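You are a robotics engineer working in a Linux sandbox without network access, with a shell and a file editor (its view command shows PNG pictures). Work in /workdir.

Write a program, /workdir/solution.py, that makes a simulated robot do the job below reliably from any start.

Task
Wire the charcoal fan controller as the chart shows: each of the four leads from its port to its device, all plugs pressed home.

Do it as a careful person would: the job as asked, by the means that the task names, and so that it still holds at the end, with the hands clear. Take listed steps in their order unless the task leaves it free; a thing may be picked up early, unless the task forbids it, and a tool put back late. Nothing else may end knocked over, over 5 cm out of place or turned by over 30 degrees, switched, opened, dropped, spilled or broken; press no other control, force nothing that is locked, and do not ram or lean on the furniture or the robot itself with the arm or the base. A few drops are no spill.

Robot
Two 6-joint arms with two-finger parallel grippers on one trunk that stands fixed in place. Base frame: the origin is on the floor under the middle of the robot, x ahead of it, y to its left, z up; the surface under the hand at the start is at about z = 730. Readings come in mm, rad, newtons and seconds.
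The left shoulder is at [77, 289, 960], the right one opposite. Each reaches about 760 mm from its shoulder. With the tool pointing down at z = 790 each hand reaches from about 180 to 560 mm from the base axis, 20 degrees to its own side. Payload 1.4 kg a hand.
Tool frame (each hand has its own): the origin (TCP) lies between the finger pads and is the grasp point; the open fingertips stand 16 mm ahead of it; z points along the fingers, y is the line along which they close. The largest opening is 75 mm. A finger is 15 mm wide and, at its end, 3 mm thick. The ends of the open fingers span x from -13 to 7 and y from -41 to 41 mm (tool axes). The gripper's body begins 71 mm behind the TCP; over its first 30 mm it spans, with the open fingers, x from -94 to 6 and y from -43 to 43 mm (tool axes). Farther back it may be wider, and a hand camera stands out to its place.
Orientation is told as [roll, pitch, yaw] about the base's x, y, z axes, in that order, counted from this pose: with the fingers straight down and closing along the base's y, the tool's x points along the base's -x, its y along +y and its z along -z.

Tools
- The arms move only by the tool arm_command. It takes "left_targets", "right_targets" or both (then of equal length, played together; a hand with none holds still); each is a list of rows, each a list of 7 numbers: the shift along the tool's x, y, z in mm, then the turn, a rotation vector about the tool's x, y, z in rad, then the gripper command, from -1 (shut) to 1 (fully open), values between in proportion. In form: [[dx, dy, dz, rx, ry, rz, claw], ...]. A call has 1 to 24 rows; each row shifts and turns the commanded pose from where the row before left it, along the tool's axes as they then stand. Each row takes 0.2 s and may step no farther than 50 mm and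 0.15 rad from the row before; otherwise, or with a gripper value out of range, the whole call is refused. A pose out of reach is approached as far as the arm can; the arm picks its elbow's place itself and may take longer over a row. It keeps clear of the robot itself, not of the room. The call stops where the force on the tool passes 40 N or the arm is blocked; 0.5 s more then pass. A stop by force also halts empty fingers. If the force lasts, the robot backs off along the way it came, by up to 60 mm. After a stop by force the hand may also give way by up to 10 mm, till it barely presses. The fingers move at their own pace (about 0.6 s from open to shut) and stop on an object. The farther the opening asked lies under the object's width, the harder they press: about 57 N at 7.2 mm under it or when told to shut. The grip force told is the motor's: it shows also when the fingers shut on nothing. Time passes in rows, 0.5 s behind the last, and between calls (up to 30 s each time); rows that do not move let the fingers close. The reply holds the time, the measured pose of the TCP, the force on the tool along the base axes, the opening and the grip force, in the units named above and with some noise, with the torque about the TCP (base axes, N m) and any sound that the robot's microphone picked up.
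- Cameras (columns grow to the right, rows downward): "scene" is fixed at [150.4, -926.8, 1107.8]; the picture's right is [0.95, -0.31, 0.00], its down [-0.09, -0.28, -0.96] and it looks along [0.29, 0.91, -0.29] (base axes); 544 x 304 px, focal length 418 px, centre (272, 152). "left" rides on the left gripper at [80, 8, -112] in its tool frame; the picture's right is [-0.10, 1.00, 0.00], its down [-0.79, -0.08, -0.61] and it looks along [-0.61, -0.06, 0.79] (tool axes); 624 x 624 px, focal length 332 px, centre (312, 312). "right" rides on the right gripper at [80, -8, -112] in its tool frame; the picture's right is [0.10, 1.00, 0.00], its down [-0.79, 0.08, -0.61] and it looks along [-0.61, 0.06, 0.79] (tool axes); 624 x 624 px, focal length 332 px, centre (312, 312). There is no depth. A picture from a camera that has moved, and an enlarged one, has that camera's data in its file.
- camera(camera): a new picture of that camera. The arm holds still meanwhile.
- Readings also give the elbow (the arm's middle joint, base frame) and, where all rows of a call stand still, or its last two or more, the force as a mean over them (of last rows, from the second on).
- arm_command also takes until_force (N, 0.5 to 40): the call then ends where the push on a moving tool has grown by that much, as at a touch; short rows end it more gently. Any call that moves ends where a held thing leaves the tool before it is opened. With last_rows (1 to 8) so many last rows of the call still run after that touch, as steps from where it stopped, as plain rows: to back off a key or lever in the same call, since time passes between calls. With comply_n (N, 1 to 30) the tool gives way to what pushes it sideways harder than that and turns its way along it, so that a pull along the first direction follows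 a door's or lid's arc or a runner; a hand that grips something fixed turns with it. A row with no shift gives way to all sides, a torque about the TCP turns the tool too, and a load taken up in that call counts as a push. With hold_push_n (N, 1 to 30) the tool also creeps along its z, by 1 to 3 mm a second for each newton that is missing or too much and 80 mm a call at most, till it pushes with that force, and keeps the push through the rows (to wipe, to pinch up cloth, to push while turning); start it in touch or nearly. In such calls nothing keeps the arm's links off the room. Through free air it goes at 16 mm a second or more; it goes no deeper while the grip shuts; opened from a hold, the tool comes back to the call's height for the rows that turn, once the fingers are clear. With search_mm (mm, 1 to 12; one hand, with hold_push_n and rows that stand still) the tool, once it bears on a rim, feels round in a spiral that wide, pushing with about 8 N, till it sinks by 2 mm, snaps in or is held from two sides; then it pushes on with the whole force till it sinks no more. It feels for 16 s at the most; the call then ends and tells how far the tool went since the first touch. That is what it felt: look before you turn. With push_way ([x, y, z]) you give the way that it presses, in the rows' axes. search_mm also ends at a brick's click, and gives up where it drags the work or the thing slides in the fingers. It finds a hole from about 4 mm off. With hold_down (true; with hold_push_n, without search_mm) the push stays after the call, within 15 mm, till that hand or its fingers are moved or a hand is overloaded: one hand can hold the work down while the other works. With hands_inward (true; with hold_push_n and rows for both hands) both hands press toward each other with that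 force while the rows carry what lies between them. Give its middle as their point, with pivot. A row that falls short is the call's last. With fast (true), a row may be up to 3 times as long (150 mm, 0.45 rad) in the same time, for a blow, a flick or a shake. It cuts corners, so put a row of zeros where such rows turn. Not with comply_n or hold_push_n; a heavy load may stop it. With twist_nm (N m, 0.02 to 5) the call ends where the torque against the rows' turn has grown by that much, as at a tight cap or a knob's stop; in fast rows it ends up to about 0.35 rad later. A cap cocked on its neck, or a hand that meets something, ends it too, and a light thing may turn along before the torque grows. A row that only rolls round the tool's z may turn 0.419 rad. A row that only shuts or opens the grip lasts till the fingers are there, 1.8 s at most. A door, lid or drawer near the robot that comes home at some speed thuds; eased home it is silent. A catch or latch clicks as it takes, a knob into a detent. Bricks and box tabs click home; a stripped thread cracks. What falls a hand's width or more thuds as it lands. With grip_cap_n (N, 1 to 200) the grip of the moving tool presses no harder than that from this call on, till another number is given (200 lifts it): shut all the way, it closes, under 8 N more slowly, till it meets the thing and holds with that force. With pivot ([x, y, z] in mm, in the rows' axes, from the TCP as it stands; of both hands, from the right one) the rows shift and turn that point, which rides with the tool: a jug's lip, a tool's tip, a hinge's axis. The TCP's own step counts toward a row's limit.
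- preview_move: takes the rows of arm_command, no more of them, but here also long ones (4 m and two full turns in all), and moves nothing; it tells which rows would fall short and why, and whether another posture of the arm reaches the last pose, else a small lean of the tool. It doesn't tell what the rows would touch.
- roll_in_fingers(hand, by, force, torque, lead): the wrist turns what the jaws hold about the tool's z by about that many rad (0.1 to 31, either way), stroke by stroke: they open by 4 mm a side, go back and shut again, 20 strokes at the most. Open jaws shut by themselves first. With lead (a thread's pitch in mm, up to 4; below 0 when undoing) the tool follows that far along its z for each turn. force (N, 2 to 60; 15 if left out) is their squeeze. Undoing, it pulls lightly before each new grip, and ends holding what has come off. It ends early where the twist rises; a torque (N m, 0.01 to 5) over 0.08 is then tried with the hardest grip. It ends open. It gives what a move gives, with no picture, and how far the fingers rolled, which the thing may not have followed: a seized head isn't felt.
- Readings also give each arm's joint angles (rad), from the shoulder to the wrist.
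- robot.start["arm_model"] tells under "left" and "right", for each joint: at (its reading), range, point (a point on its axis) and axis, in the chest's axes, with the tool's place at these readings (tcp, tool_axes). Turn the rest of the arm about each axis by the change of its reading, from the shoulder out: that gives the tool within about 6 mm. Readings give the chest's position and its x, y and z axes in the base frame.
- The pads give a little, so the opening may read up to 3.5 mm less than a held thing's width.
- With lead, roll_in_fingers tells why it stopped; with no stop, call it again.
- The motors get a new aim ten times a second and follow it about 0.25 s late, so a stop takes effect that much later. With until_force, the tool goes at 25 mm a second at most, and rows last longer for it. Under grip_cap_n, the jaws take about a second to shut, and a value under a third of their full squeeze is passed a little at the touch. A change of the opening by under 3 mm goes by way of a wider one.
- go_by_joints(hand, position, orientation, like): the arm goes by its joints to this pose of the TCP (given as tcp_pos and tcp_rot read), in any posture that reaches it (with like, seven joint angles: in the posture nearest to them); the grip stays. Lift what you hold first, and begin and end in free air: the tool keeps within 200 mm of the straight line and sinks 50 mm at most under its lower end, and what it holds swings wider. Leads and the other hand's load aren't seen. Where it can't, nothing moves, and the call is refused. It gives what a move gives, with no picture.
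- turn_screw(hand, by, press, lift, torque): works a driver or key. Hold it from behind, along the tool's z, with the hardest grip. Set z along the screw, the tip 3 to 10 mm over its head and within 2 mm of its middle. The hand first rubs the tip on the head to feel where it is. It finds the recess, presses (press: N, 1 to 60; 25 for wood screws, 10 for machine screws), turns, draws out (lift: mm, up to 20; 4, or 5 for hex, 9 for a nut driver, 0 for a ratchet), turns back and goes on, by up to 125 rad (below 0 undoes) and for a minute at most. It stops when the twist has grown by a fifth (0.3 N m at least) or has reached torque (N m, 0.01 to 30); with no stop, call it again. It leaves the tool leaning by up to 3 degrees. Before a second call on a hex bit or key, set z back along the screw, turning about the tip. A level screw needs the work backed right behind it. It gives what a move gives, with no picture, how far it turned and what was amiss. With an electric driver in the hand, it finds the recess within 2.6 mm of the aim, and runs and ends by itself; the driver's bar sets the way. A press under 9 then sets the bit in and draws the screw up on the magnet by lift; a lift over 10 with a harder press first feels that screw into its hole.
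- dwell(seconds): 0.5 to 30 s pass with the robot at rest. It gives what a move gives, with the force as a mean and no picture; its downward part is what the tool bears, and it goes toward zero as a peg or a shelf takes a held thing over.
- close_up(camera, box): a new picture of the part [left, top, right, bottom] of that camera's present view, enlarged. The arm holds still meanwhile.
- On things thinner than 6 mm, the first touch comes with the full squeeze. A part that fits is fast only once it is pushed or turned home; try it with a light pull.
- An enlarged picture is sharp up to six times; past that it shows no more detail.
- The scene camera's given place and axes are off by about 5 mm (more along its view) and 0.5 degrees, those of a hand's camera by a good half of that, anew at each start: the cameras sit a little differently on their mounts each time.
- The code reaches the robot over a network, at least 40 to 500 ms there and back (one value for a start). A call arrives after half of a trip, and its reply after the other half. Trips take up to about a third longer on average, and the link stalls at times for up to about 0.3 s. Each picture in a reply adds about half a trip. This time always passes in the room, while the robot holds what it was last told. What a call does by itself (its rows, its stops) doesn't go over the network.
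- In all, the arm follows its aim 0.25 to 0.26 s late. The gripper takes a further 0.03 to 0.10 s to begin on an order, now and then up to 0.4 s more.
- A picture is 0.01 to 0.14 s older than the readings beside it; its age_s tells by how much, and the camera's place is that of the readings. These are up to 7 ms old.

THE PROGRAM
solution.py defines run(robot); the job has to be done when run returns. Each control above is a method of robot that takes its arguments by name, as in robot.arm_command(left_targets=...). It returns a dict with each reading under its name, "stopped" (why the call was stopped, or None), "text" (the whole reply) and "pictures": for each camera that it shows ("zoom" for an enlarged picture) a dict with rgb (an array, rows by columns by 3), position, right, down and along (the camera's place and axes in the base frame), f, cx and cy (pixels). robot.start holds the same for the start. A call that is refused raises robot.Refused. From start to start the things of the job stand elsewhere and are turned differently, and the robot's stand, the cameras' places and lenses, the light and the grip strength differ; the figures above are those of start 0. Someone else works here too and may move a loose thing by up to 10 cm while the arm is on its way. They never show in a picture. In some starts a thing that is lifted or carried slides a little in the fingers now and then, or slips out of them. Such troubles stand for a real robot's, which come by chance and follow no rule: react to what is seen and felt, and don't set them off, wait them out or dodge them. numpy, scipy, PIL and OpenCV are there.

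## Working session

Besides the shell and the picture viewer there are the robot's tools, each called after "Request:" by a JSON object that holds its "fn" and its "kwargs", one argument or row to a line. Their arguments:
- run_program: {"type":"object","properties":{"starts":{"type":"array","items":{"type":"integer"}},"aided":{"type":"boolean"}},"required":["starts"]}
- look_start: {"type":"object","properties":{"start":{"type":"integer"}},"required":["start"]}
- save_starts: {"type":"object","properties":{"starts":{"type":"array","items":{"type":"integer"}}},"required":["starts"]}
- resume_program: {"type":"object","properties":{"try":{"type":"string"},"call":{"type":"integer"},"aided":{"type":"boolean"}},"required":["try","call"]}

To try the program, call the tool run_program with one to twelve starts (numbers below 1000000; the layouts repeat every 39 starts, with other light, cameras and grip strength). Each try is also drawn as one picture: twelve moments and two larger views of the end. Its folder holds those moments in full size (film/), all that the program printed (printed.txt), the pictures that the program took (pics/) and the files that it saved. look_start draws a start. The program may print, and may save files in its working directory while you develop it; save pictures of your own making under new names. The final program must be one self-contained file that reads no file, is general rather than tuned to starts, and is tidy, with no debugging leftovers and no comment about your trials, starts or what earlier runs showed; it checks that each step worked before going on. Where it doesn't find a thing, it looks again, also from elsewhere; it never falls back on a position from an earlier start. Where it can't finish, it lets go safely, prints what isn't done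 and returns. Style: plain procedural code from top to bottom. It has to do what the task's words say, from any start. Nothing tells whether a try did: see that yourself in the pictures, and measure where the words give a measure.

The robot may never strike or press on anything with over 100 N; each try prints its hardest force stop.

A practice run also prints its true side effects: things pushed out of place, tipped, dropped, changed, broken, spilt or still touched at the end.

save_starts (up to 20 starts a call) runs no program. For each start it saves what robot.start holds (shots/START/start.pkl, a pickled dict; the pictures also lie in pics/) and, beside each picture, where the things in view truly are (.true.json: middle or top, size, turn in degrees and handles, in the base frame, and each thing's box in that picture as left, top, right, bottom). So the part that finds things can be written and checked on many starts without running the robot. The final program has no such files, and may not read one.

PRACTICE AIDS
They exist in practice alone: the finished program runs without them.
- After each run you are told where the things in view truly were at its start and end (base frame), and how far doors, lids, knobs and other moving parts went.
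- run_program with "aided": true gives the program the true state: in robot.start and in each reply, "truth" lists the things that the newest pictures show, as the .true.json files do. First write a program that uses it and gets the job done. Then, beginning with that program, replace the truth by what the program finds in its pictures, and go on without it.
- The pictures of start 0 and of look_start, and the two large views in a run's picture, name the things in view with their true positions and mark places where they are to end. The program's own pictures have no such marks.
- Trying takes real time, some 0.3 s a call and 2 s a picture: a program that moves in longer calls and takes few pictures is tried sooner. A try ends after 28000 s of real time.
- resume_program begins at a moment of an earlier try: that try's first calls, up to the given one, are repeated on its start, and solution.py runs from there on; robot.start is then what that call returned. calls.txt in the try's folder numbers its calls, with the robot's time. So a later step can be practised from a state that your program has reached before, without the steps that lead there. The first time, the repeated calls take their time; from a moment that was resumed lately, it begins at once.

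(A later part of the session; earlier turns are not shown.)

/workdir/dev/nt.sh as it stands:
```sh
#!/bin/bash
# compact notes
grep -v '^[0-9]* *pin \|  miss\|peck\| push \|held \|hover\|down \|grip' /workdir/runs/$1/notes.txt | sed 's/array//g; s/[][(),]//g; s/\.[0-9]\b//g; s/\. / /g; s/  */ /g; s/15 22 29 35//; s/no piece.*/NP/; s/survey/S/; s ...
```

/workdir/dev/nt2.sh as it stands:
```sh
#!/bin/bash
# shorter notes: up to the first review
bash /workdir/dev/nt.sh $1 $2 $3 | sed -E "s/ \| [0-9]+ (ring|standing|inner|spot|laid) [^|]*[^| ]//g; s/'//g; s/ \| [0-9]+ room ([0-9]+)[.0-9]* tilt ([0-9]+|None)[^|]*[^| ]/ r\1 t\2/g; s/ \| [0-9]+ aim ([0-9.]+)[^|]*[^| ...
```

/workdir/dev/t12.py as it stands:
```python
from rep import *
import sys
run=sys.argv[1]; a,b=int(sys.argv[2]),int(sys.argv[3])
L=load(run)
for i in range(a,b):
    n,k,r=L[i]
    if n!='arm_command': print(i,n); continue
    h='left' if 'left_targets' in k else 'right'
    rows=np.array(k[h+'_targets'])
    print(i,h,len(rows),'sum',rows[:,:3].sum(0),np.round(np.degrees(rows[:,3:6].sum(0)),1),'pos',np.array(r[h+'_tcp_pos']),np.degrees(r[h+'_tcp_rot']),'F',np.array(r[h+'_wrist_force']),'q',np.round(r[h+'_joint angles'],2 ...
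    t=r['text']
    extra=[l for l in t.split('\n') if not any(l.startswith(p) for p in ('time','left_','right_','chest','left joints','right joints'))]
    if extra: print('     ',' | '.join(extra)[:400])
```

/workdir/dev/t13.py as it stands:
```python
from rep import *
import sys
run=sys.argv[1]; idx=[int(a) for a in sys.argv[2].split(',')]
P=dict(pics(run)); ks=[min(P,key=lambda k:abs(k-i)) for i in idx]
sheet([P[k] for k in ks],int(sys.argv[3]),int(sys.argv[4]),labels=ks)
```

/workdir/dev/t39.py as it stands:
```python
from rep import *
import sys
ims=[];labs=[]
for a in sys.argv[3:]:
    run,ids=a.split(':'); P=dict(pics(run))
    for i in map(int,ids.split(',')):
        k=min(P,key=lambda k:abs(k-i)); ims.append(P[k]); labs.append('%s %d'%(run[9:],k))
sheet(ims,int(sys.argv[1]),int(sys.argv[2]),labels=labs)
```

```bash
cd /workdir/dev; bash nt2.sh 025_start15 255 1100 | sed -E 's/ \| [0-9]+ collar[^|]*[^| ]//g' | cut -c1-1500; echo ---; bash nt2.sh 025_start14 0 900 | sed -E 's/ \| [0-9]+ collar[^|]*[^| ]//g' | cut -c1-900
```

```text
255 == yellow device 22 t 319 | 259 S yellow 4 1 234 -263 17 48 1 268 -306 22 29 r48 t15 | 314 16 snap 14 | 318 gap yellow 1 | 318 seen True
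320 == yellow port 22 t 390 | 323 S yellow 1 1 267 -303 5 34 r34 tNone | 325 F 252 -304 1 6 17 0 -1.21 a1 p5,22 | 341 S yellow 1 1 157 -244 45 60 r60 t15 | 380 12 False 2 | 396 12 False 1 | 405 12 False 4 | 416 12 False 1 | 419 sweep 50 -180 | 440 26 False 16 | 447 sweep 70 0 | 468 26 False 9 | 478 12 False 0 | 488 12 False 1 | 499 26 False 14 | 506 sweep 70 -180 | 527 26 False 15 | 533 sweep 70 0 | 546 12 False 3 | 554 12 False 2 | 578 12 False -0 | 596 26 False 16 | 602  plug_in: the pin did not find the hole
607 == yellow port 22 t 698 | 610 S yellow 1 0 181 -239 141 51 | 610 F 170 -231 -39 6 -13.25 78 -1.43 a0.98 p12,7 | 627 S yellow 2 1 111 -392 55 10 | 627 F 74 -411 -25 6 45 0 -2 a1 | 636 pinched 3 | 644 S yellow 2 0.98 184 -313 -127 60 | 644 F 176 -323 53 6 -13.25 -78 -1.66 a0.92 p11,10 | 661 S yellow 1 0.88 221 -240 -85 60 r60 t15 | 698 12 False 3 | 708 12 False 1 | 718 12 False 1 | 727 12 False 0 | 737 12 False -0 | 740 sweep 50 -180 | 757 12 False 1 | 769 19 snap 15 | 773 gap yellow inf | 773 seen False
775 == red device 22 t 903 | 779 S red 2 1 136 -397 -51 12 1 150 -382 -17 13 r13 t15 r12 t15 | 783 F 162 -386 -17 6 -13.25 0 -2.44 a0.91 p11,18 | 802 S red 3 1 136 -396 -53 60 1 162 -268 71 60 r60 t15 | 835 16 snap 16 | 839 gap red 0 | 839 seen True
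841 == red port 22 t 990 | 844 S red 2 1 133 -391 -57 60 r60 t15 | 884 26 False 10 | 896 22 snap 17 | 899 seen True | 900 gap red inf | 905 !! stopped in row 3 right hand: the arm was blocked; the commanded pose is now the measured one 283 -24 81 | 905  plug_in: stopped in row 3 right hand: the arm was blocked; the commanded pose is now the 
911 == red port 22 t 1084 | 914 S red 1 1 123 -390 -35 60 r58 t15 | 951 sweep 70 -180 | 961 sweep 70 0 | 970 sweep 70 -180 | 979 sweep 70 0 | 988 sweep 70 -180 | 996  plug_in: the pin did not find the hole
1002 == red port 22 t 1196 | 1005 S red 1 1 125 -397 -16 48 | 1005 F 138 -400 -16 6 -13.25 0 -2.47 a0.94 p11,17 | 1020 S red 1 0.98 138 -278 32 60 r60 t15 | 1049 sweep 70 -180 | 1058 sweep 70 0 | 1079 26 False 8 | 1090 CAP
---
 | 34 bench 281 17 734 0
36 == yellow device 22 t 67 | 40 S yellow 4 0.92 273 -116 -34 38 0.88 246 -155 -34 10 | 40 F 240 -107 21 14 37 -0 -1.61 a0.97 p3,8 | 58 S yellow 3 0.92 254 -152 -34 12 0.98 223 -266 28 15 | 58 F 147 -221 55 6 145 0 -0.96 a0.97 p3,5 | 76 S yellow 4 0.85 208 -229 -51 10 0.73 181 -216 -19 10 | 76 F 124 -260 74 6 89 0 -1.85 a0.99 p3,4 | 94 S yellow 4 0.96 240 -281 -105 12 | 97 S yellow 4 0.96 240 -281 -105 12 0.62 221 -272 109 21 r17 t15 | 144 19 snap 18 | 148 gap yellow 0 | 148 seen True
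150 == yellow port 22 t 219 | 153 S yellow 2 1 233 -284 -92 60 r60 t15
178 == yellow port 22 t 262 | 181 S yellow 3 1 43 -112 32 10 | 181 F 90 -259 45 6 110 0 2.29 a0.99 | 189 pinched 3 | 197 S yellow 1 1 44 -122 22 18 r11 t22 | 199 F 56 -117 22 14 -13.25 -0 -0.51 a1 | 201 F 72 -295 -60 6 110 -0 2.15 a0.93 | 214 S yellow 1 1 43 -121 23 27 r11 t15 | 216 F 75 -270 75 6 110 0 2 a0.95 p3,8 | 232 S yellow 5 0.92 123 -294 158 12 | 232 F 110 -289 -22 6 -13.25 78 -2.79 a1 p11,11 | 247 S yellow 2 0.87 222 -264 158 10 | 247 F 242 -216 -58 6 85 -0 -0.98 a0.99 p3,7 | 264 S yellow 2 1 173 -284 50 29 r31 t15 | 318 26 False 11 | 332 22 snap 16 | 335 seen True | 336 gap yellow 1
338 == red device 22 t 482 | 342 S red 2 1 190 -392 5 41 1 186 -344 5 39 r41 t15 | 386 19 snap 19 | 390 gap red 0 | 390 seen True
392 == red port 22 t 550 | 395 S red 2 1 197 -378 -51 60 r60 t15 | 436 26 False 13 | 444 12 False 1 | 454 12 False 2 | 464 22 snap 19 | 467 seen True | 468 gap red inf | 473 !! stopped in row 4 right hand: the arm was blocked; the commanded pose is now the measured one 282 73 809 | 473  plug_in: stopped in row 4 right hand: the arm was blocked; the commanded pose is now the 
479 == red port 22 t 669 | 482 S red 1 1 221 -372 -79 60 r60 t15 | 537 22 False 5 | 547 12 False 2 | 557 sweep 50 -180 | 580 19 snap 18 | 584 gap red 0 | 584 seen True
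589 == blue device 22 t 802 | 593 S blue 4 1 171 256 -1 32 1 175 311 25 49 r21 t15 | 631 26 False 12 | 641 12 False 1 | 658 12 False 2 | 669 16 snap 11 | 673 gap blue 0 | 673 seen True
675 == blue port 22 t 905 | 678 S blue 3 0.98 178 308 45 60 r60 t15 | 714 16 snap 10 | 718 gap blue 0 | 718 seen True
720 == black device 22 t 963 | 724 S black 4 0.92 144 400 38 30 0.96 125 433 29 30 r30 t15 | 763 12 False 2 | 773 12 False 2 | 783 12 False 1 | 793 12 False 1 | 803 12 False 1 | 806 sweep 70 -180 | 824 16 snap 11 | 828 gap black 1 | 828 seen True
830 == black port 22 t 1092 | 833 S black 1 0.98 128 428 58 60 r60 t15 | 876 19 snap 14 | 880 gap black inf | 880 seen False | 884 review right -35 black device black port blue device blue port red device red port | 885 gap black 0 | 886 gap black 2 | 887 gap blue 0 | 888 gap blue 0 | 889 gap red 0 | 890 gap red 0 | 891 gap yellow 0 | 892 gap yellow 0 | 893 review right 0 black port | 894 gap black 0 | 895 PRINT All four leads are connected. | 895 real 2541
```

```bash
cd /workdir/dev; awk '$1>=366 && $1<=470' ../runs/025_start15/notes.txt | grep -v "pin \|collar" | sed 's/array//g; s/[][(),]//g; s/  */ /g' | tr '\n' '|' | cut -c1-2500; echo; python t12.py 025_start15 897 906 | cut -c1-150; python t13.py 025_start15 372,378,381,403,406,430,441,466,497,524,594,767 4 380
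```

```text
366 held -2.4 0.1 8.3 26 0.69|368 held -0.8 0.3 8.2 19 0.82|372 hover 45 1. 2.8 -2.4 0.9 3.2 -2.6|378 peck 0.6 0.7 -0.2|379 miss -0.5 0.4 2.1 True|380 home 0 12 False 2.5|382 miss -1.7 0.2 -1.3 True|388 peck 0.3 1.4 3. |389 miss 2.9 1.4 2.4 True|395 peck -2.3 -0.1 -0.3|396 miss 0.9 1. 0.9 True|396 home 0 12 False 1.9|398 miss -1.7 1.3 1.9 True|404 peck 2.2 1.1 -2.5|405 miss 1.6 0.6 -2.4 True|405 home 0 12 False 4.5|407 miss 0.8 0.5 -2.3 True|414 peck 0.6 -0.5 -0.4|415 miss -1. 0.3 -1.4 True|416 home 0 12 False 1.1|418 miss -1.4 0.5 -4.2 True|419 sweep 50 -180|428 hover 75 0.3 3. -1.6 -0.9 3.4 -1.8|434 peck 0.4 -0.2 -1.1|435 miss -0.9 -0.1 -2.1 True|440 home 0 26 False 16.2|447 sweep 70 0|456 hover 90 -0.5 1.9 -0.5 -1.2 3.1 0.1|462 peck -0.6 0.7 -2.1|463 miss -0.4 0.9 -1.3 True|468 home 0 26 False 9.0|470 miss -0.6 0.6 -1.8 True|

897 right 12 sum [-81.6 -30.4 -14.3] [  5.8 -16.1  -2.9] pos [284.8 -20.2 801.4] [ -3.2 -27.9  77.8] F [-0.4 -2.5  5.9] q [0.87, 0.33, 0.0, 2.25, 0.1,
898 right 5 sum [-33.7 -11.9  -9.7] [ 2.1 -5.9 -1.2] pos [285.7 -19.8 802.1] [ -3.2 -28.1  77.8] F [-0.1 -2.3 -1.8] q [0.86, 0.33, 0.0, 2.25, 0.1, 1.4
899 right 3 sum [17.9  6.8  2.3] [-1.2  3.4  0.7] pos [284.8 -20.1 801.7] [ -3.2 -28.   77.8] F [-0.9 -0.9 -0.6] q [0.87, 0.33, 0.0, 2.25, 0.1, 1.4, -
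900 close_up
901 right 1 sum [0.2 0.  0.4] [ 0. -0.  0.] pos [284.9 -20.2 801.7] [ -3.2 -28.   77.8] F [-0.8 -1.   1.4] q [0.87, 0.33, 0.0, 2.25, 0.1, 1.4, -0.44]
902 right 5 sum [-36.7 -13.6  -6.7] [ 2.4 -6.7 -1.4] pos [286.2 -19.6 802.6] [ -3.3 -28.2  77.7] F [-0.7 -1.4 -6.4] q [0.86, 0.33, 0.0, 2.25, 0.1, 1.4
903 right 3 sum [-19.2  -7.1  -4. ] [ 1.2 -3.4 -0.7] pos [286.4 -18.9 803.2] [ -3.4 -28.4  77.8] F [  0.3   0.7 -10.2] q [0.86, 0.33, 0.0, 2.25, 0.1, 
904 right 3 sum [-19.3  -7.2  -3.6] [ 1.2 -3.4 -0.7] pos [287.7 -19.1 804.3] [ -3.4 -28.4  77.6] F [  1.2   0.1 -13.2] q [0.86, 0.32, 0.0, 2.24, 0.1, 
905 right 3 sum [-19.8  -7.3  -3.9] [ 1.2 -3.4 -0.8] pos [287.5 -19.3 817.5] [ -3.6 -28.6  77.7] F [-0.5  0.   1.6] q [0.86, 0.28, 0.0, 2.23, 0.15, 1.
      heard: pop | stops so far: 1 | stopped in row 3 (right hand): the arm was blocked; the commanded pose is now the measured one
```

View /workdir/view/t.png

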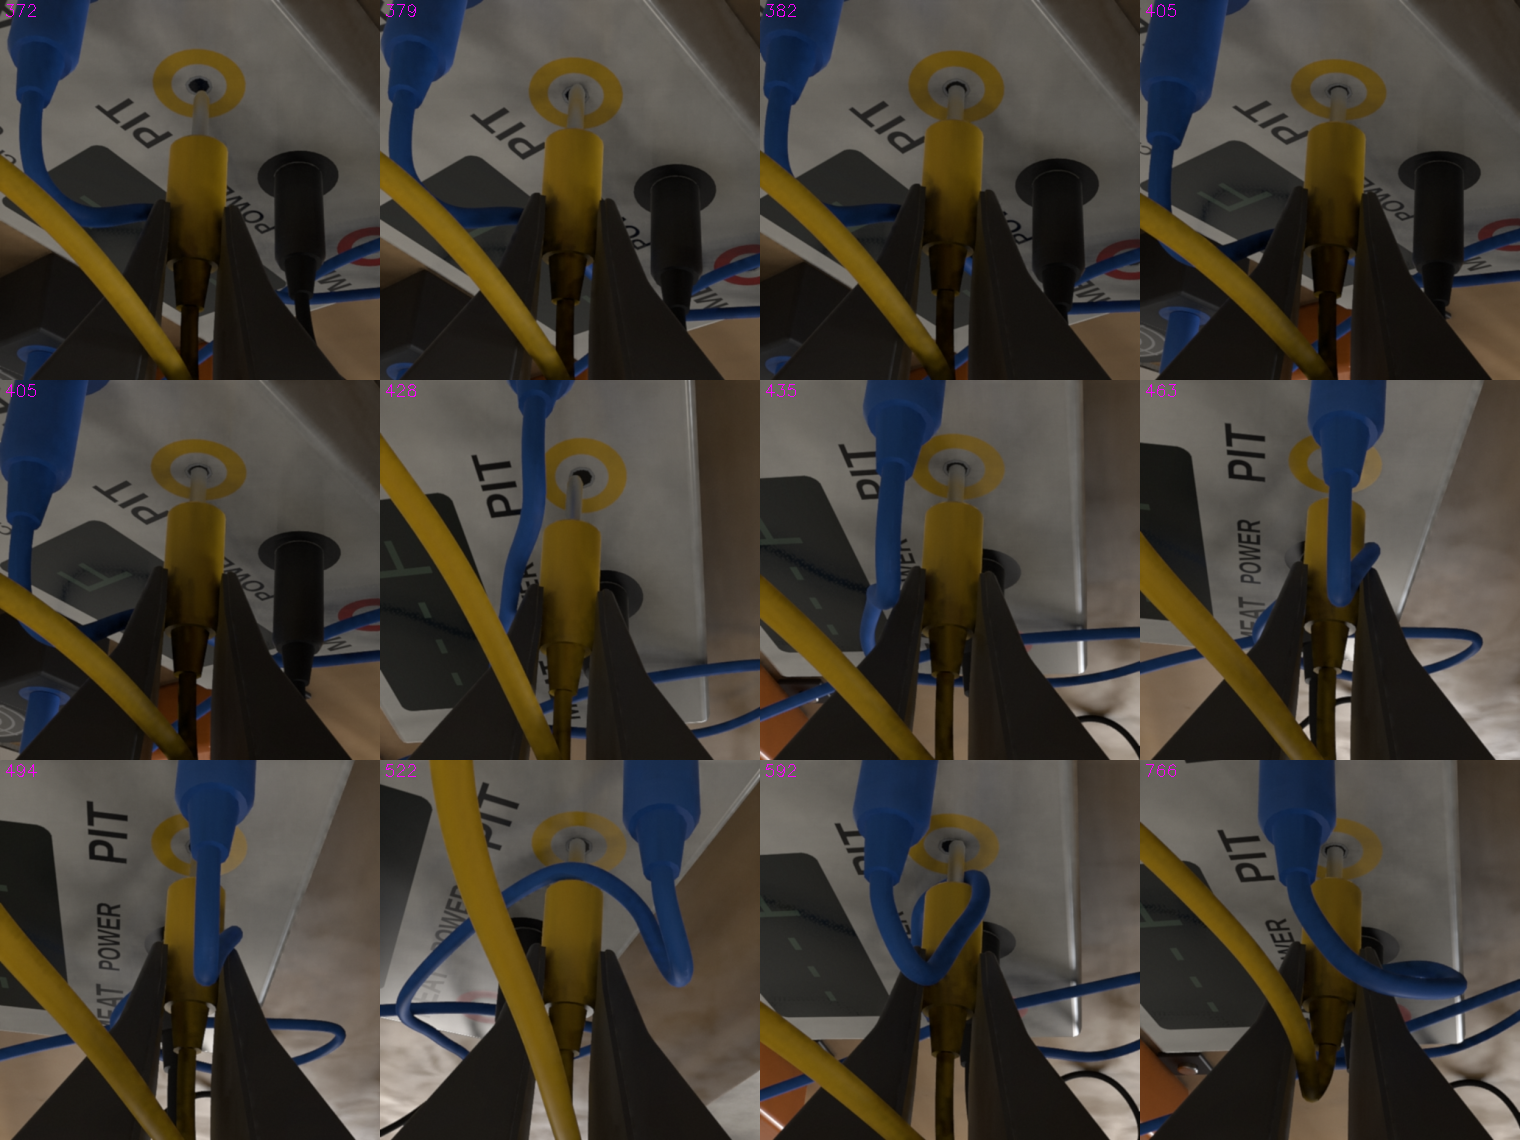

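```bash
cd /workdir/dev; awk '$1>=341 && $1<=772' ../runs/025_start15/notes.txt | grep "pin \|held\|push\|down" | sed 's/array//g; s/[][(),]//g; s/  */ /g' | tr '\n' '|' | cut -c1-3000; echo; python t12.py 025_start15 375 383 | cut -c1-135;python t12.py 025_start15 402 408 | cut -c1-135; python t12.py 025_start15 433 446 | cut -c1-135; cat t12.py
```

```text
351 down -0.8 0.8 0.9 1.0 -2.0 0.0|361 push 2.3 8.1 None|363 push 2.9 6.0 None|366 held -2.4 0.1 8.3 26 0.69|368 held -0.8 0.3 8.2 19 0.82|370 pin -1.6 0.2 7.9 23 0.93|372 pin -1.4 0. 9.2 20 0.85|379 pin -3.7 0.3 9.4 28 0.95|382 pin -4.7 0.4 10.6 30 0.81|389 pin -4.4 0.6 10.1 30 0.72|396 pin -3.1 0.6 11.5 22 0.84|398 pin -4.4 0.1 10.7 29 0.78|405 pin -2.8 0.1 11.6 21 0.85|407 pin -2.4 0.1 10.7 21 0.79|415 pin -4.5 0.3 10.7 29 0.89|418 pin -4.4 0.2 12. 26 0.72|425 pin -0.5 0.5 10.4 15 0.86|428 pin -3. 0.2 9. 26 0.92|435 pin -4.9 0.5 11.4 30 0.94|453 pin -4.9 0.4 11.8 28 0.94|456 pin -4.8 0.3 11.7 28 0.75|463 pin -4.5 0.3 11.2 28 0.94|470 pin -4.4 0.3 11. 28 0.94|477 pin -4.3 0.3 10.9 28 0.9|480 pin -4.2 0.3 10.8 27 0.9|487 pin -4. 0.3 10.5 27 0.78|490 pin -3.4 0.2 9.6 26 0.8|494 pin -4. 0.2 10.2 28 0.93|512 pin -3.6 0.1 7.7 30 0.88|515 pin -3.2 0.3 9.2 26 0.75|522 pin -2.4 0.4 9.8 22 0.75|538 pin -3.7 0.4 10. 27 0.83|541 pin -3.8 0.3 10. 27 0.89|546 pin -2.9 0.6 10.7 23 0.81|548 pin -3.3 0.3 10.1 25 0.94|553 pin -4.3 0.4 9.3 31 0.87|556 pin -4.5 0.4 9.6 31 0.94|563 pin -4.8 0.4 10.7 31 0.86|570 pin -2.9 0.4 11.5 21 0.83|577 pin -4.3 0.3 9.4 31 0.83|580 pin -4.7 0.4 10. 32 0.83|583 pin -4.2 0.4 10.6 27 0.73|585 pin -5. 0.6 12.2 29 0.69|592 pin -7.1 0.9 14.2 35 0.92|602 PRINT right hand plug_in: the pin did not find the hole|670 down -1.3 0.3 0.6 0.98 -3.1 0.0|681 push 2.3 7.5 -3.4 0.4 10.9 23 0.97|684 held -3.7 0.4 8.2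 30 0.76|686 held -1. 0.5 8.5 19 0.95|688 pin -1.9 0.4 8.3 22 0.81|691 pin -3.2 0.4 9.3 25 0.85|698 pin -1.5 -0. 10.8 17 0.83|700 pin -1.6 0. 10.4 18 0.86|707 pin -3.2 0.6 10.3 24 0.8|710 pin -3. 0.1 10.9 22 0.81|717 pin -4.1 0.3 10.4 27 0.79|720 pin -4.3 0.5 11. 27 0.85|727 pin -4.7 0.7 12. 27 0.82|729 pin -3.1 0.1 12.9 19 0.84|736 pin -4.5 0.3 11.6 26 0.69|739 pin -4.7 0.6 12. 26 0.83|746 pin -4.3 0.4 11.5 26 0.82|749 pin -2. 0.2 10.6 19 0.81|756 pin -3.6 0.6 10.4 26 0.79|759 pin -4.6 0.6 11.4 27 0.82|766 pin -4. 0.6 12.1 23 0.81|

375 right 1 sum [-5.3  2.5 -5.1] [-0.3 -1.3 -0.7] pos [286.2 -95.  818.4] [ -4.5 -20.2  48. ] F [ 0.3  0.3 -1.3] q [0.78, 0.18, 0.0, 2.
376 right 1 sum [ 9.1 -0.9  2.6] [-0.3  1.4  0.1] pos [285.8 -97.2 817.8] [ -4.6 -19.9  48.1] F [-1.4 -0.4 -0.2] q [0.77, 0.18, 0.0, 2.
377 right 3 sum [2.6 3.4 8.9] [-0.2  0.2  0.3] pos [285.7 -95.1 814.1] [ -4.5 -19.9  48.2] F [-0.1 -0.7  4.4] q [0.78, 0.2, 0.0, 2.32, 
378 right 1 sum [ 6.6 -0.1 -2. ] [ 0.1  1.8 -0.6] pos [285.9 -95.  814. ] [ -4.6 -19.9  48.3] F [1.4 0.8 1.5] q [0.78, 0.2, 0.0, 2.32, 
379 close_up
380 right 4 sum [24.5  3.4  6.6] [-0.8  4.7 -0.1] pos [285.6 -94.2 810.7] [ -4.5 -20.   48.4] F [ 2.2 -0.3  6.7] q [0.78, 0.21, 0.0, 2.
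381 right 4 sum [-27.1  -3.6  -4.7] [ 0.9 -5.4  0.1] pos [287.  -93.9 811.1] [ -4.7 -20.2  48.3] F [-1.2 -2.   2.1] q [0.78, 0.21, 0.0,
382 close_up
402 right 1 sum [-6.3 -1.3 -2.6] [ 0.  -0.8 -0.4] pos [ 282.6 -102.2  816.5] [ -4.6 -28.6  48.3] F [-1.7  0.2 -0.1] q [0.76, 0.07, 0.0,
403 right 4 sum [11.   2.5  7.6] [0.5 1.1 0.4] pos [282.8 -99.1 811.2] [ -4.7 -29.1  48.1] F [-1.   0.9  3. ] q [0.77, 0.09, 0.0, 2.52,
404 right 2 sum [11.3  2.1 -0.2] [-0.5  2.4 -0.2] pos [282.3 -99.3 810.2] [ -4.6 -29.   48. ] F [ 0.3 -0.5  2.8] q [0.77, 0.1, 0.0, 2.5
405 close_up
406 right 1 sum [-3.8 -0.4  0.5] [ 0.1 -0.8  0. ] pos [282.3 -99.  809.8] [ -4.6 -29.   48.1] F [-0.7 -1.5  1.5] q [0.77, 0.1, 0.0, 2.5
407 close_up
433 right 4 sum [10.9  4.6  9.2] [-0.7  1.4 -0.6] pos [286.2 -99.  811.3] [ -3.9 -24.9  78. ] F [ 0.5 -0.6  1.8] q [0.7, 0.15, 0.0, 2.4
434 right 2 sum [ 7.9  5.6 -1.4] [-0.9  1.7  0.8] pos [286.1 -99.7 810.3] [ -3.9 -24.9  78. ] F [-0.4  0.   0.9] q [0.69, 0.15, 0.0, 2.
435 close_up
436 right 4 sum [27.3 15.2  6. ] [-2.9  5.2  1.3] pos [ 285.1 -100.4  806.7] [ -3.7 -24.6  78. ] F [1.8 1.4 6.4] q [0.7, 0.16, 0.0, 2.4
437 right 3 sum [14.3  7.3  5.9] [-1.4  2.6  0.6] pos [ 284.2 -101.3  804.5] [ -3.5 -24.3  77.9] F [-1.5 -0.7 13.3] q [0.7, 0.17, 0.0, 
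438 right 2 sum [10.4  5.4  3.9] [-1.1  1.9  0.5] pos [ 283.6 -101.2  803.1] [ -3.3 -24.1  77.9] F [-0.4 -1.1 18.3] q [0.7, 0.18, 0.0, 
439 right 2 sum [10.1  5.4  3.2] [-1.1  1.9  0.5] pos [ 282.6 -102.3  800.9] [ -2.9 -23.7  77.6] F [-0.3 -1.  20.2] q [0.7, 0.18, 0.0, 
440 right 2 sum [13.4  7.1  4.5] [-1.4  2.6  0.6] pos [ 279.4 -104.2  797.5] [ -2.5 -23.1  77.5] F [-0.4 -1.1 24.7] q [0.7, 0.19, 0.0, 
441 right 11 sum [-74.9 -42.4 -12.9] [  8.2 -14.9  -3.7] pos [286.1 -99.  803.1] [ -3.6 -24.8  77.7] F [-3.3 -2.1 10.9] q [0.69, 0.18, 
442 right 2 sum [-12.5  -5.9  -7.3] [ 1.1 -1.9 -0.5] pos [286.  -98.7 804.1] [ -3.7 -24.9  77.7] F [-0.9 -0.6  2.6] q [0.7, 0.18, 0.0, 
443 right 5 sum [-28.1 -15.6  -6.3] [ 2.8 -5.2 -1.4] pos [287.5 -98.4 804.6] [ -3.8 -25.1  77.6] F [ 0.4 -0.1 -5.9] q [0.69, 0.18, 0.0,
444 right 3 sum [-14.3  -8.   -3.1] [ 1.4 -2.6 -0.7] pos [287.4 -97.9 805. ] [ -3.9 -25.2  77.6] F [ 1.9 -0.6 -8.9] q [0.7, 0.17, 0.0, 
445 right 3 sum [-14.3  -8.1  -2.9] [ 1.4 -2.6 -0.7] pos [287.9 -97.6 806. ] [ -3.9 -25.2  77.6] F [ -0.3  -1.  -10.6] q [0.69, 0.17, 0
from rep import *
import sys
run=sys.argv[1]; a,b=int(sys.argv[2]),int(sys.argv[3])
L=load(run)
for i in range(a,b):
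    n,k,r=L[i]
    if n!='arm_command': print(i,n); continue
    h='left' if 'left_targets' in k else 'right'
    rows=np.array(k[h+'_targets'])
    print(i,h,len(rows),'sum',rows[:,:3].sum(0),np.round(np.degrees(rows[:,3:6].sum(0)),1),'pos',np.array(r[h+'_tcp_pos']),np.degrees(r[h+'_tcp_rot']),'F',np.array(r[h+'_wrist_force']),'q',np.round(r[h+'_joint angles'],2).tolist())
    t=r['text']
    extra=[l for l in t.split('\n') if not any(l.startswith(p) for p in ('time','left_','right_','chest','left joints','right joints'))]
    if extra: print('     ',' | '.join(extra)[:400])
```

```bash
cd /workdir/dev; awk '$1>=745 && $1<=825' ../runs/025_start14/notes.txt | grep -v "collar" | sed 's/array//g; s/[][(),]//g; s/  */ /g' | tr '\n' '|' | cut -c1-2500; echo; awk '$1>=615 && $1<=670' ../runs/025_start14/notes.txt | grep -v "collar" | sed 's/array//g; s/[][(),]//g; s/  */ /g' | tr '\n' '|' | cut -c1-2500; python t13.py 025_start14 762,765,772,775,782,802,805,821,626,640,657,667 4 380
```

```text
746 push 2.9 5.8 -4.8 -0. 12.7 28 0.62|749 held -4.2 0.2 11.5 28 0.62|751 held -4.1 0.2 10.6 30 0.9|753 pin -3.8 0.4 9.9 29 0.62|755 pin -1.9 0.7 7.6 26 0.63|755 hover 0 1.9 1.6 -2. 6.4 1.1 -5.5|761 peck -4.4 1.5 2.8|762 pin None|762 miss 1.6 0.8 4.5 True|763 home 0 12 False 2.0|765 pin None|765 miss -4.2 0.8 0.6 True|771 peck -3.5 1.5 0.1|772 pin None|772 miss -4.1 0.8 0.9 True|773 home 0 12 False 2.3|775 pin -2.1 0.5 7.8 27 0.59|775 miss -5.9 -0.4 0.4 False|781 peck -4.6 1.6 0.2|782 pin None|782 miss -4.2 1. 0.6 True|783 home 0 12 False 1.7|785 pin None|785 miss -4.5 0.8 0.4 True|791 peck -3.2 1.3 0.3|792 pin -2.3 0.5 8. 28 0.56|792 miss -4.2 0.9 0.7 True|793 home 0 12 False 1.4|795 pin -1.9 0.6 7.5 28 0.56|795 miss -4.3 0.8 0.9 True|801 peck -3.4 1.7 0.2|802 pin -1.7 0.6 7.2 27 0.56|802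 miss -4.2 0.8 1.1 True|803 home 0 12 False 1.9|805 pin None|805 miss -4.2 0.8 1.0 True|806 sweep 70 -180|812 pin -2.8 0.4 8.6 30 0.93|815 pin -3.3 0.3 9.4 31 0.95|815 hover -25 1.6 -0.1 -2.2 1.2 -0.5 -2.6|821 peck 0.3 -1. 0.3|822 pin -3.9 0.3 10.1 32 0.82|822 miss -2. 0.1 0.6 True|824 home 0 16 snap 11.2|

616 pin -3.5 0.2 8.4 26 0.74|619 pin -3.8 1.2 4.1 34 0.64|619 hover 0 None 2.6 -0.8 -0.5|625 peck 0.4 0.6 -0.9|626 pin None|626 miss 2.6 -0.6 0.0 True|631 home 0 26 False 12.8|633 pin None|633 miss 1.9 -0.3 -1.1 True|639 peck 1. -1.5 1. |640 pin None|640 miss 1.3 -0.1 -0.2 True|641 home 0 12 False 1.5|643 pin None|643 miss 1. -0. -0.1 True|649 peck 2.3 -1.2 0.4|650 pin -3.2 0.3 8.6 22 0.61|650 miss 1. -3. -0.2 True|656 peck 0.8 -1.7 0.3|657 pin None|657 miss -0. -2.3 -0.1 True|658 home 0 12 False 2.2|660 pin None|660 miss -0.4 -2. -0.3 True|666 peck 0.1 -0.7 -0.1|667 pin None|667 miss -6.3 1.4 -1.0 False|669 home 0 16 snap 11.9|
```

View /workdir/view/t.png

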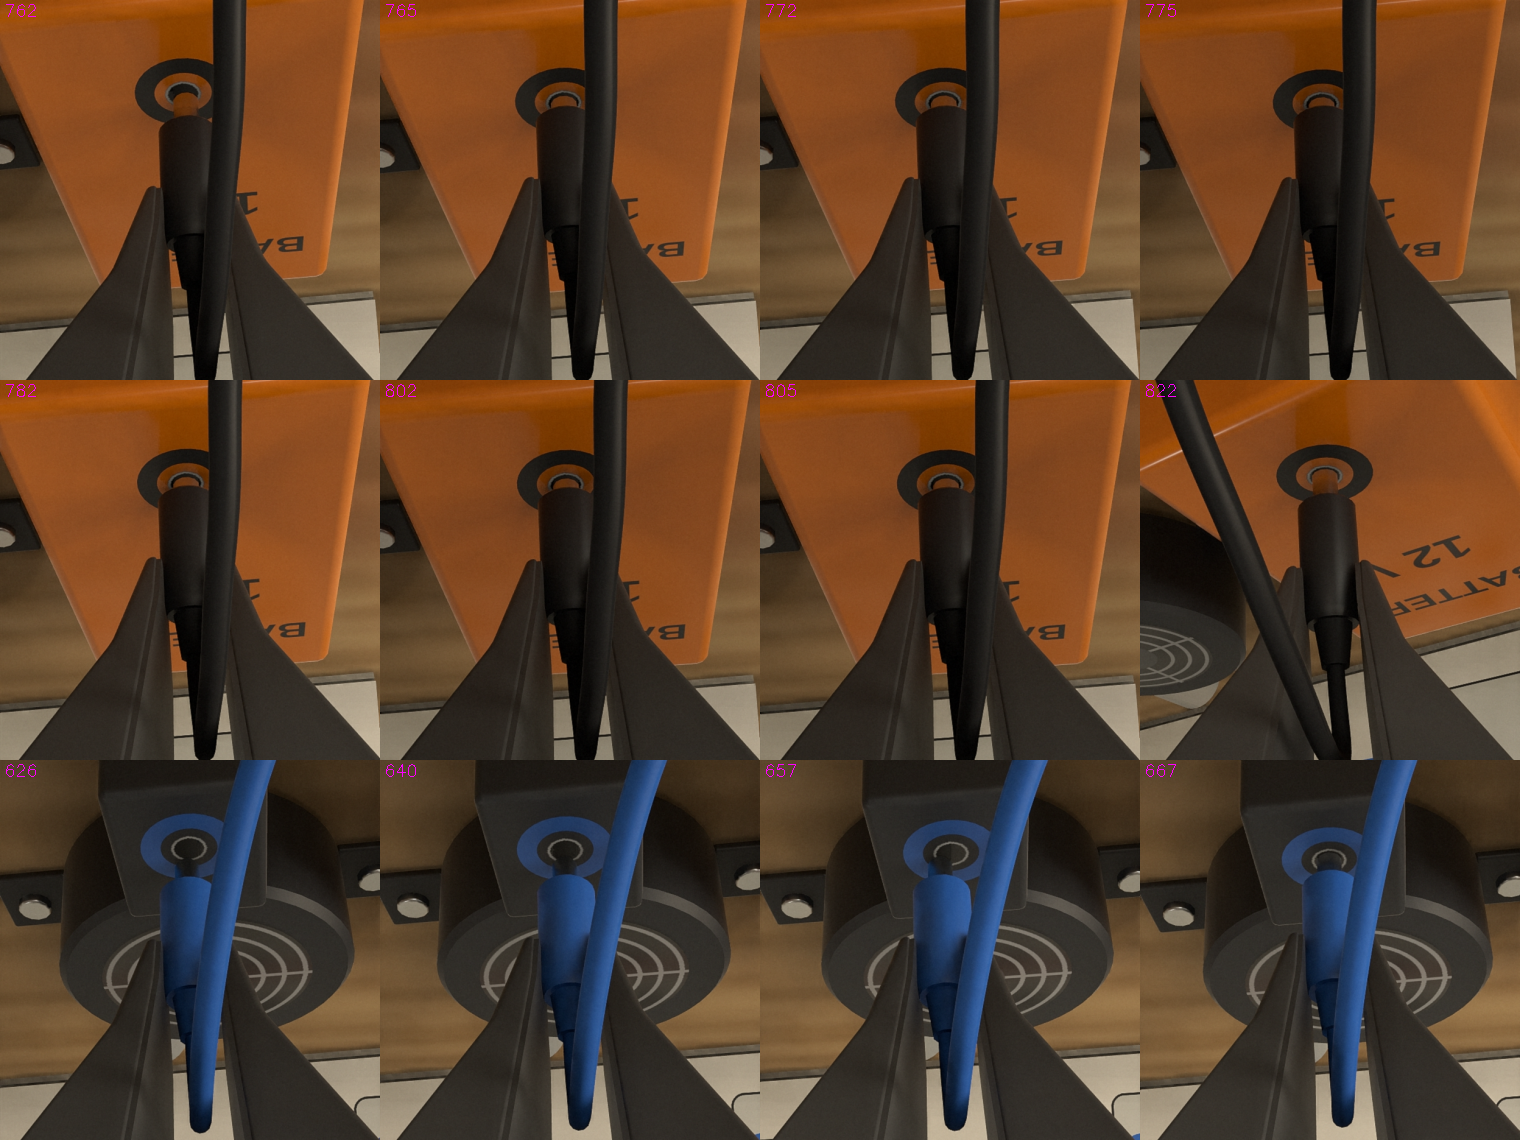

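```bash
cd /workdir/dev; cat t27.py; for r in ../runs/025_*; do echo -n "${r:17}: "; awk '$2=="=="{k=substr($3,3,3) substr($4,2,1)} $2=="home" && $5!="False"{f=$4; h=$1} $2=="collar" && h && $1-h<6{c=$3; o=$0; sub(/.*\[/,"",o); split(o,a," "); d=sqrt(a[1]^2+a[2]^2)} $2=="gap" && h && $1-h<6{printf "%s %s c%s o%.0f g%s | ",k,f,c,d,$4; h=0}' $r/notes.txt; echo; done
```

```text
from rep import *
import sys,re
# every snap: true height of the plug afterwards against the force that was needed
HOME={('red','device'):771,('yellow','device'):771,('blue','device'):779,('black','device'):783,('red','port'):777.4,('yellow','port'):777.4,('blue','port'):779.4,('black','port'):779.4}
PY=dict(red=60,black=20,yellow=-20,blue=-60); DY=dict(red=-70,black=170,yellow=-160,blue=55)
for run in sys.argv[1:]:
    notes=open(f'/workdir/runs/{run}/notes.txt').read().split('\n')
    b=[float(x) for x in re.findall(r'-?\d+\.?\d*',notes[0].split('bench')[1])[:2]]
    T=[]
    with open(f'/workdir/runs/{run}/calls.pkl','rb') as f:
        while True:
            try: n,k,r=pickle.load(f)
            except EOFError: break
            T.append([t for t in (r.get('truth') or []) if 'plug' in t['name']])
    key=None; out=[]
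    for l in notes:
        if ' == ' in l: key=tuple(re.findall(r"'(\w+)'",l)[:2])
        if ' home ' in l and 'snap' in l:
            i=int(l.split()[0]); p=np.array(b)+([0,PY[key[0]]] if key[1]=='port' else [145,DY[key[0]]])
            zs=[(j,t['centre'][2]-HOME[key]) for j in range(i+3,len(T)) for t in T[j] if t['name']==key[0]+' plug' and np.linalg.norm(np.array(t['centre'][:2])-p)<14]
            s='%s%s:%sN'%(key[0][:3],key[1][0],l.split()[3])
            if zs:
                if abs(zs[0][1])>1.2 or abs(zs[-1][1])>1.2 or l.split()[3]!='19': out.append(s+' @%d %+.1f..%+.1f'%(i,zs[0][1],zs[-1][1]))
            else: out.append(s+' ?')
    print(run,' | '.join(out))
1: blud 16 c0.74 o1 g0.0 | blup 16 c0.88 o2 g0.0 | blad 16 c1.0 o0 g0.0 | blap 16 c0.56 o0 g0.0 | yeld 16 c0.95 o1 g1.0 | yelp 22 c0.61 o1 g1.1 | redd 16 c0.69 o1 g0.0 | redp 16 c0.41 o8 ginf | 
10: yeld 16 c0.94 o1 g0.4 | redd 16 c0.95 o1 g0.0 | redp 19 c0.88 o1 g1.0 | blud 16 c0.67 o1 g0.0 | blup 16 c0.62 o0 g0.0 | 
11: blud 16 c0.48 o2 g0.0 | blup 16 c0.91 o1 g0.0 | blad 16 c1.0 o1 g0.0 | blap 16 c0.53 o0 g0.0 | yeld 19 c0.97 o1 g1.2 | yelp 16 c0.43 o0 g1.1 | redd 16 c0.92 o0 g0.0 | redp 16 c0.77 o2 g7.7 | 
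13: blad 22 c0.94 o3 g0.0 | blap 16 c0.85 o1 g0.0 | blud 12 c0.82 o3 g0.0 | blup 16 c0.93 o2 g0.0 | yeld 16 c0.75 o2 g0.5 | yelp 16 c0.81 o2 g0.0 | redd 16 c0.94 o1 g0.0 | redp 19 c0.64 o1 g4.1 | 
14: yeld 19 c0.82 o1 g0.8 | yelp 22 c0.44 o0 g1.2 | redd 19 c0.89 o1 g0.0 | redp 22 c0.35 o4 ginf | redp 19 c0.56 o5 g0.4 | blud 16 c0.53 o1 g0.0 | blup 16 c0.59 o1 g0.0 | blad 16 c1.0 o3 g1.3 | blap 19 c0.32 o1 ginf | 
15: blud 16 c0.74 o1 g0.0 | blup 16 c0.9 o1 g0.0 | blad 16 c0.99 o1 g0.0 | blap 16 c0.99 o2 g0.0 | yeld 16 c0.75 o2 g1.0 | yelp 19 c0.32 o10 ginf | redd 16 c0.86 o0 g0.0 | redp 22 c0.32 o7 ginf | 
16: blud 16 c0.6 o2 g0.0 | blup 16 c0.88 o0 g0.0 | blad 16 c0.87 o2 g0.3 | blap 16 c0.52 o1 g0.0 | yeld 16 c0.94 o1 g0.0 | yelp 16 c0.35 o1 ginf | redd 16 c0.89 o1 g0.0 | redp 26 c0.67 o1 g4.2 | redp 16 c0.58 o1 g5.8 | 
18: yeld 16 c0.94 o1 g0.0 | yelp 16 c0.95 o1 g0.0 | redd 16 c0.86 o1 g0.0 | redp 16 c0.9 o1 g0.0 | blud 16 c0.65 o3 g0.0 | blup 16 c0.98 o1 g0.0 | blad 16 c1.0 o0 g0.0 | blap 16 c0.79 o1 g0.0 | 
19: yeld 16 c0.91 o1 g0.4 | yelp 19 c0.77 o2 g1.1 | redd 19 c0.77 o1 g0.8 | redp 16 c0.84 o2 g0.2 | blud 16 c0.74 o2 g0.0 | blup 16 c0.95 o1 g0.0 | blad 16 c1.0 o1 g0.0 | blap 16 c0.6 o1 g0.0 | 
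2: blud 16 c0.73 o0 g0.0 | blup 16 c0.86 o1 g0.2 | blad 16 c0.78 o1 g0.1 | blap 16 c0.75 o1 g0.0 | yeld 19 c0.89 o2 g0.1 | yelp 22 c0.64 o2 g2.1 | yelp 19 c0.49 o2 g8.8 | redd 16 c0.85 o1 g0.2 | redp 19 c0.27 o11 ginf | 
25: yeld 16 c0.95 o0 g0.5 | yelp 16 c0.95 o2 g1.1 | redd 16 c0.86 o1 g0.7 | redp 16 c0.81 o1 g0.5 | blud 16 c0.77 o2 g0.0 | blup 16 c0.75 o1 g0.0 | blad 16 c1.0 o1 g0.0 | blap 16 c0.96 o0 g0.0 | 
4: blad 16 c1.0 o1 g0.8 | blap 16 c0.99 o2 g0.0 | blud 16 c0.78 o1 g0.0 | blup 16 c0.92 o1 g0.0 | yeld 16 c0.92 o2 g0.5 | yelp 19 c0.9 o2 g1.3 | redd 16 c0.93 o2 g0.0 | redp 16 c0.78 o1 g0.0 | 
```

```bash
cd /workdir/dev; for r in ../runs/025_*; do echo -n "${r:17}: "; awk '$2=="review"{on=1; printf "\n   [%s %s] ",substr($3,1,1),$4} on && $2=="collar"{c=$3; o=$0; sub(/.*\[/,"",o); split(o,a," "); d=sqrt(a[1]^2+a[2]^2)} on && $2=="gap"{printf "%s c%s o%.0f g%s|",substr($3,1,3),c,d,$4}' $r/notes.txt | tr -d '\n'; echo; done | sed 's/c0\./c/g'
```

```text
1:    [l -35] bla c96 o2 g0.5|bla c85 o2 g1.3|blu c7 o2 g0.0|blu c72 o2 g0.0|red c45 o2 g2.2|red c58 o2 g10.1|yel c21 o12 ginf|yel c48 o2 g0.6|   [l 0] red c8 o3 g0.0|red c76 o1 g2.3|yel c76 o4 g0.2|   [l -70] red c59 o0 g1.8|   [l -18] red c46 o1 g16.0|   [r -35] red c61 o1 g5.3|   [r 0] red c86 o0 g0.4|
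10: 
11:    [l -35] bla c87 o1 g0.4|bla c42 o1 g0.0|blu c64 o1 g0.0|blu c72 o1 g0.0|red c78 o1 g0.0|red c52 o1 g0.0|yel c71 o2 g0.0|yel c34 o8 ginf|   [l 0] yel c75 o1 g1.0|
13:    [l -35] bla c95 o1 g1.2|bla c95 o1 g0.0|blu c79 o1 g0.0|blu c59 o4 g0.0|red c62 o1 g0.0|red c63 o1 g4.4|yel c36 o2 ginf|yel c5 o1 g7.0|   [l 0] red c81 o2 g4.0|yel c77 o3 g0.0|yel c73 o2 g0.0|   [l -70] red c54 o1 g4.1|   [l -18] red c76 o2 g5.9|   [r -35] red c71 o2 g4.1|   [r 0] red c66 o1 g4.0|   [r -70] red c36 o0 ginf|   [r -18] red c43 o10 g0.0|
14:    [r -35] bla c82 o6 g0.7|bla c52 o2 g2.4|blu c79 o3 g0.0|blu c95 o2 g0.0|red c87 o3 g0.0|red c7 o3 g0.3|yel c79 o2 g0.2|yel c73 o3 g0.5|   [r 0] bla c1.0 o2 g0.0|
15: 
16:    [l -35] bla c88 o1 g0.5|bla c1.0 o1 g0.0|blu c7 o1 g0.0|blu c53 o2 g0.0|red c82 o2 g0.0|red c46 o1 g0.3|yel c36 o2 ginf|yel c75 o2 g10.3|   [l 0] yel c83 o4 g0.0|yel c72 o2 g10.4|   [l -70] yel c35 o2 ginf|   [l -18] yel c49 o2 g0.3|
18:    [r -35] bla c81 o4 g0.5|bla c4 o2 ginf|blu c62 o2 g0.0|blu c86 o2 g0.0|red c88 o2 g0.0|red c73 o3 g0.0|yel c91 o2 g0.0|yel c96 o2 g0.4|   [r 0] bla c52 o5 g0.0|
19:    [r -35] bla c75 o1 g0.6|bla c78 o0 g0.0|blu c72 o1 g0.0|blu c46 o0 g11.1|red c89 o0 g0.4|red c71 o1 g0.0|yel c93 o0 g0.0|yel c71 o0 g0.5|   [r 0] blu c96 o1 g0.0|
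2:    [l -35] bla c84 o2 g0.6|bla c65 o2 g6.2|blu c71 o2 g0.0|blu c81 o3 g0.0|red c79 o3 g0.1|red c52 o2 g7.7|yel c67 o4 g0.0|yel c81 o2 g5.8|   [l 0] bla c83 o2 g6.7|red c64 o2 g7.7|yel c72 o2 g0.6|   [l -70] bla c46 o1 g0.0|red c66 o2 g0.0|
25:    [r -35] bla c78 o4 g0.3|bla c83 o2 g0.0|blu c59 o1 g0.1|blu c6 o1 g0.0|red c83 o2 g0.5|red c65 o2 g0.7|yel c92 o2 g0.0|yel c59 o2 g8.5|   [r 0] yel c95 o2 g0.5|
4:    [l -35] bla c78 o1 g1.0|bla c98 o1 g0.0|blu c51 o0 g0.0|blu c92 o1 g0.0|red c8 o1 g0.0|red c88 o1 g0.2|yel c41 o7 ginf|yel c74 o1 g4.0|   [l 0] yel c79 o2 g0.0|yel c73 o1 g10.4|   [l -70] yel c35 o1 ginf|   [l -18] yel c51 o2 g0.5|
```

```bash
cd /workdir/dev; grep -h "gap" ../runs/025_start16/notes.txt | sed -n 8,9p;  grep -h "gap" ../runs/025_start2/notes.txt | sed -n 6,7p; grep -h "gap" ../runs/025_start11/notes.txt | sed -n 8p; python t39.py 4 330 025_start13:676,686,690,694,699,701,705 025_start16:517,557 025_start2:436,$(grep -h "gap" ../runs/025_start2/notes.txt | sed -n 7p | cut -d' ' -f1) 025_start11:628
```

```text
517   gap red 4.2
557   gap red 5.8
436   gap yellow 2.1
511   gap yellow 8.8
628   gap red 7.7
```

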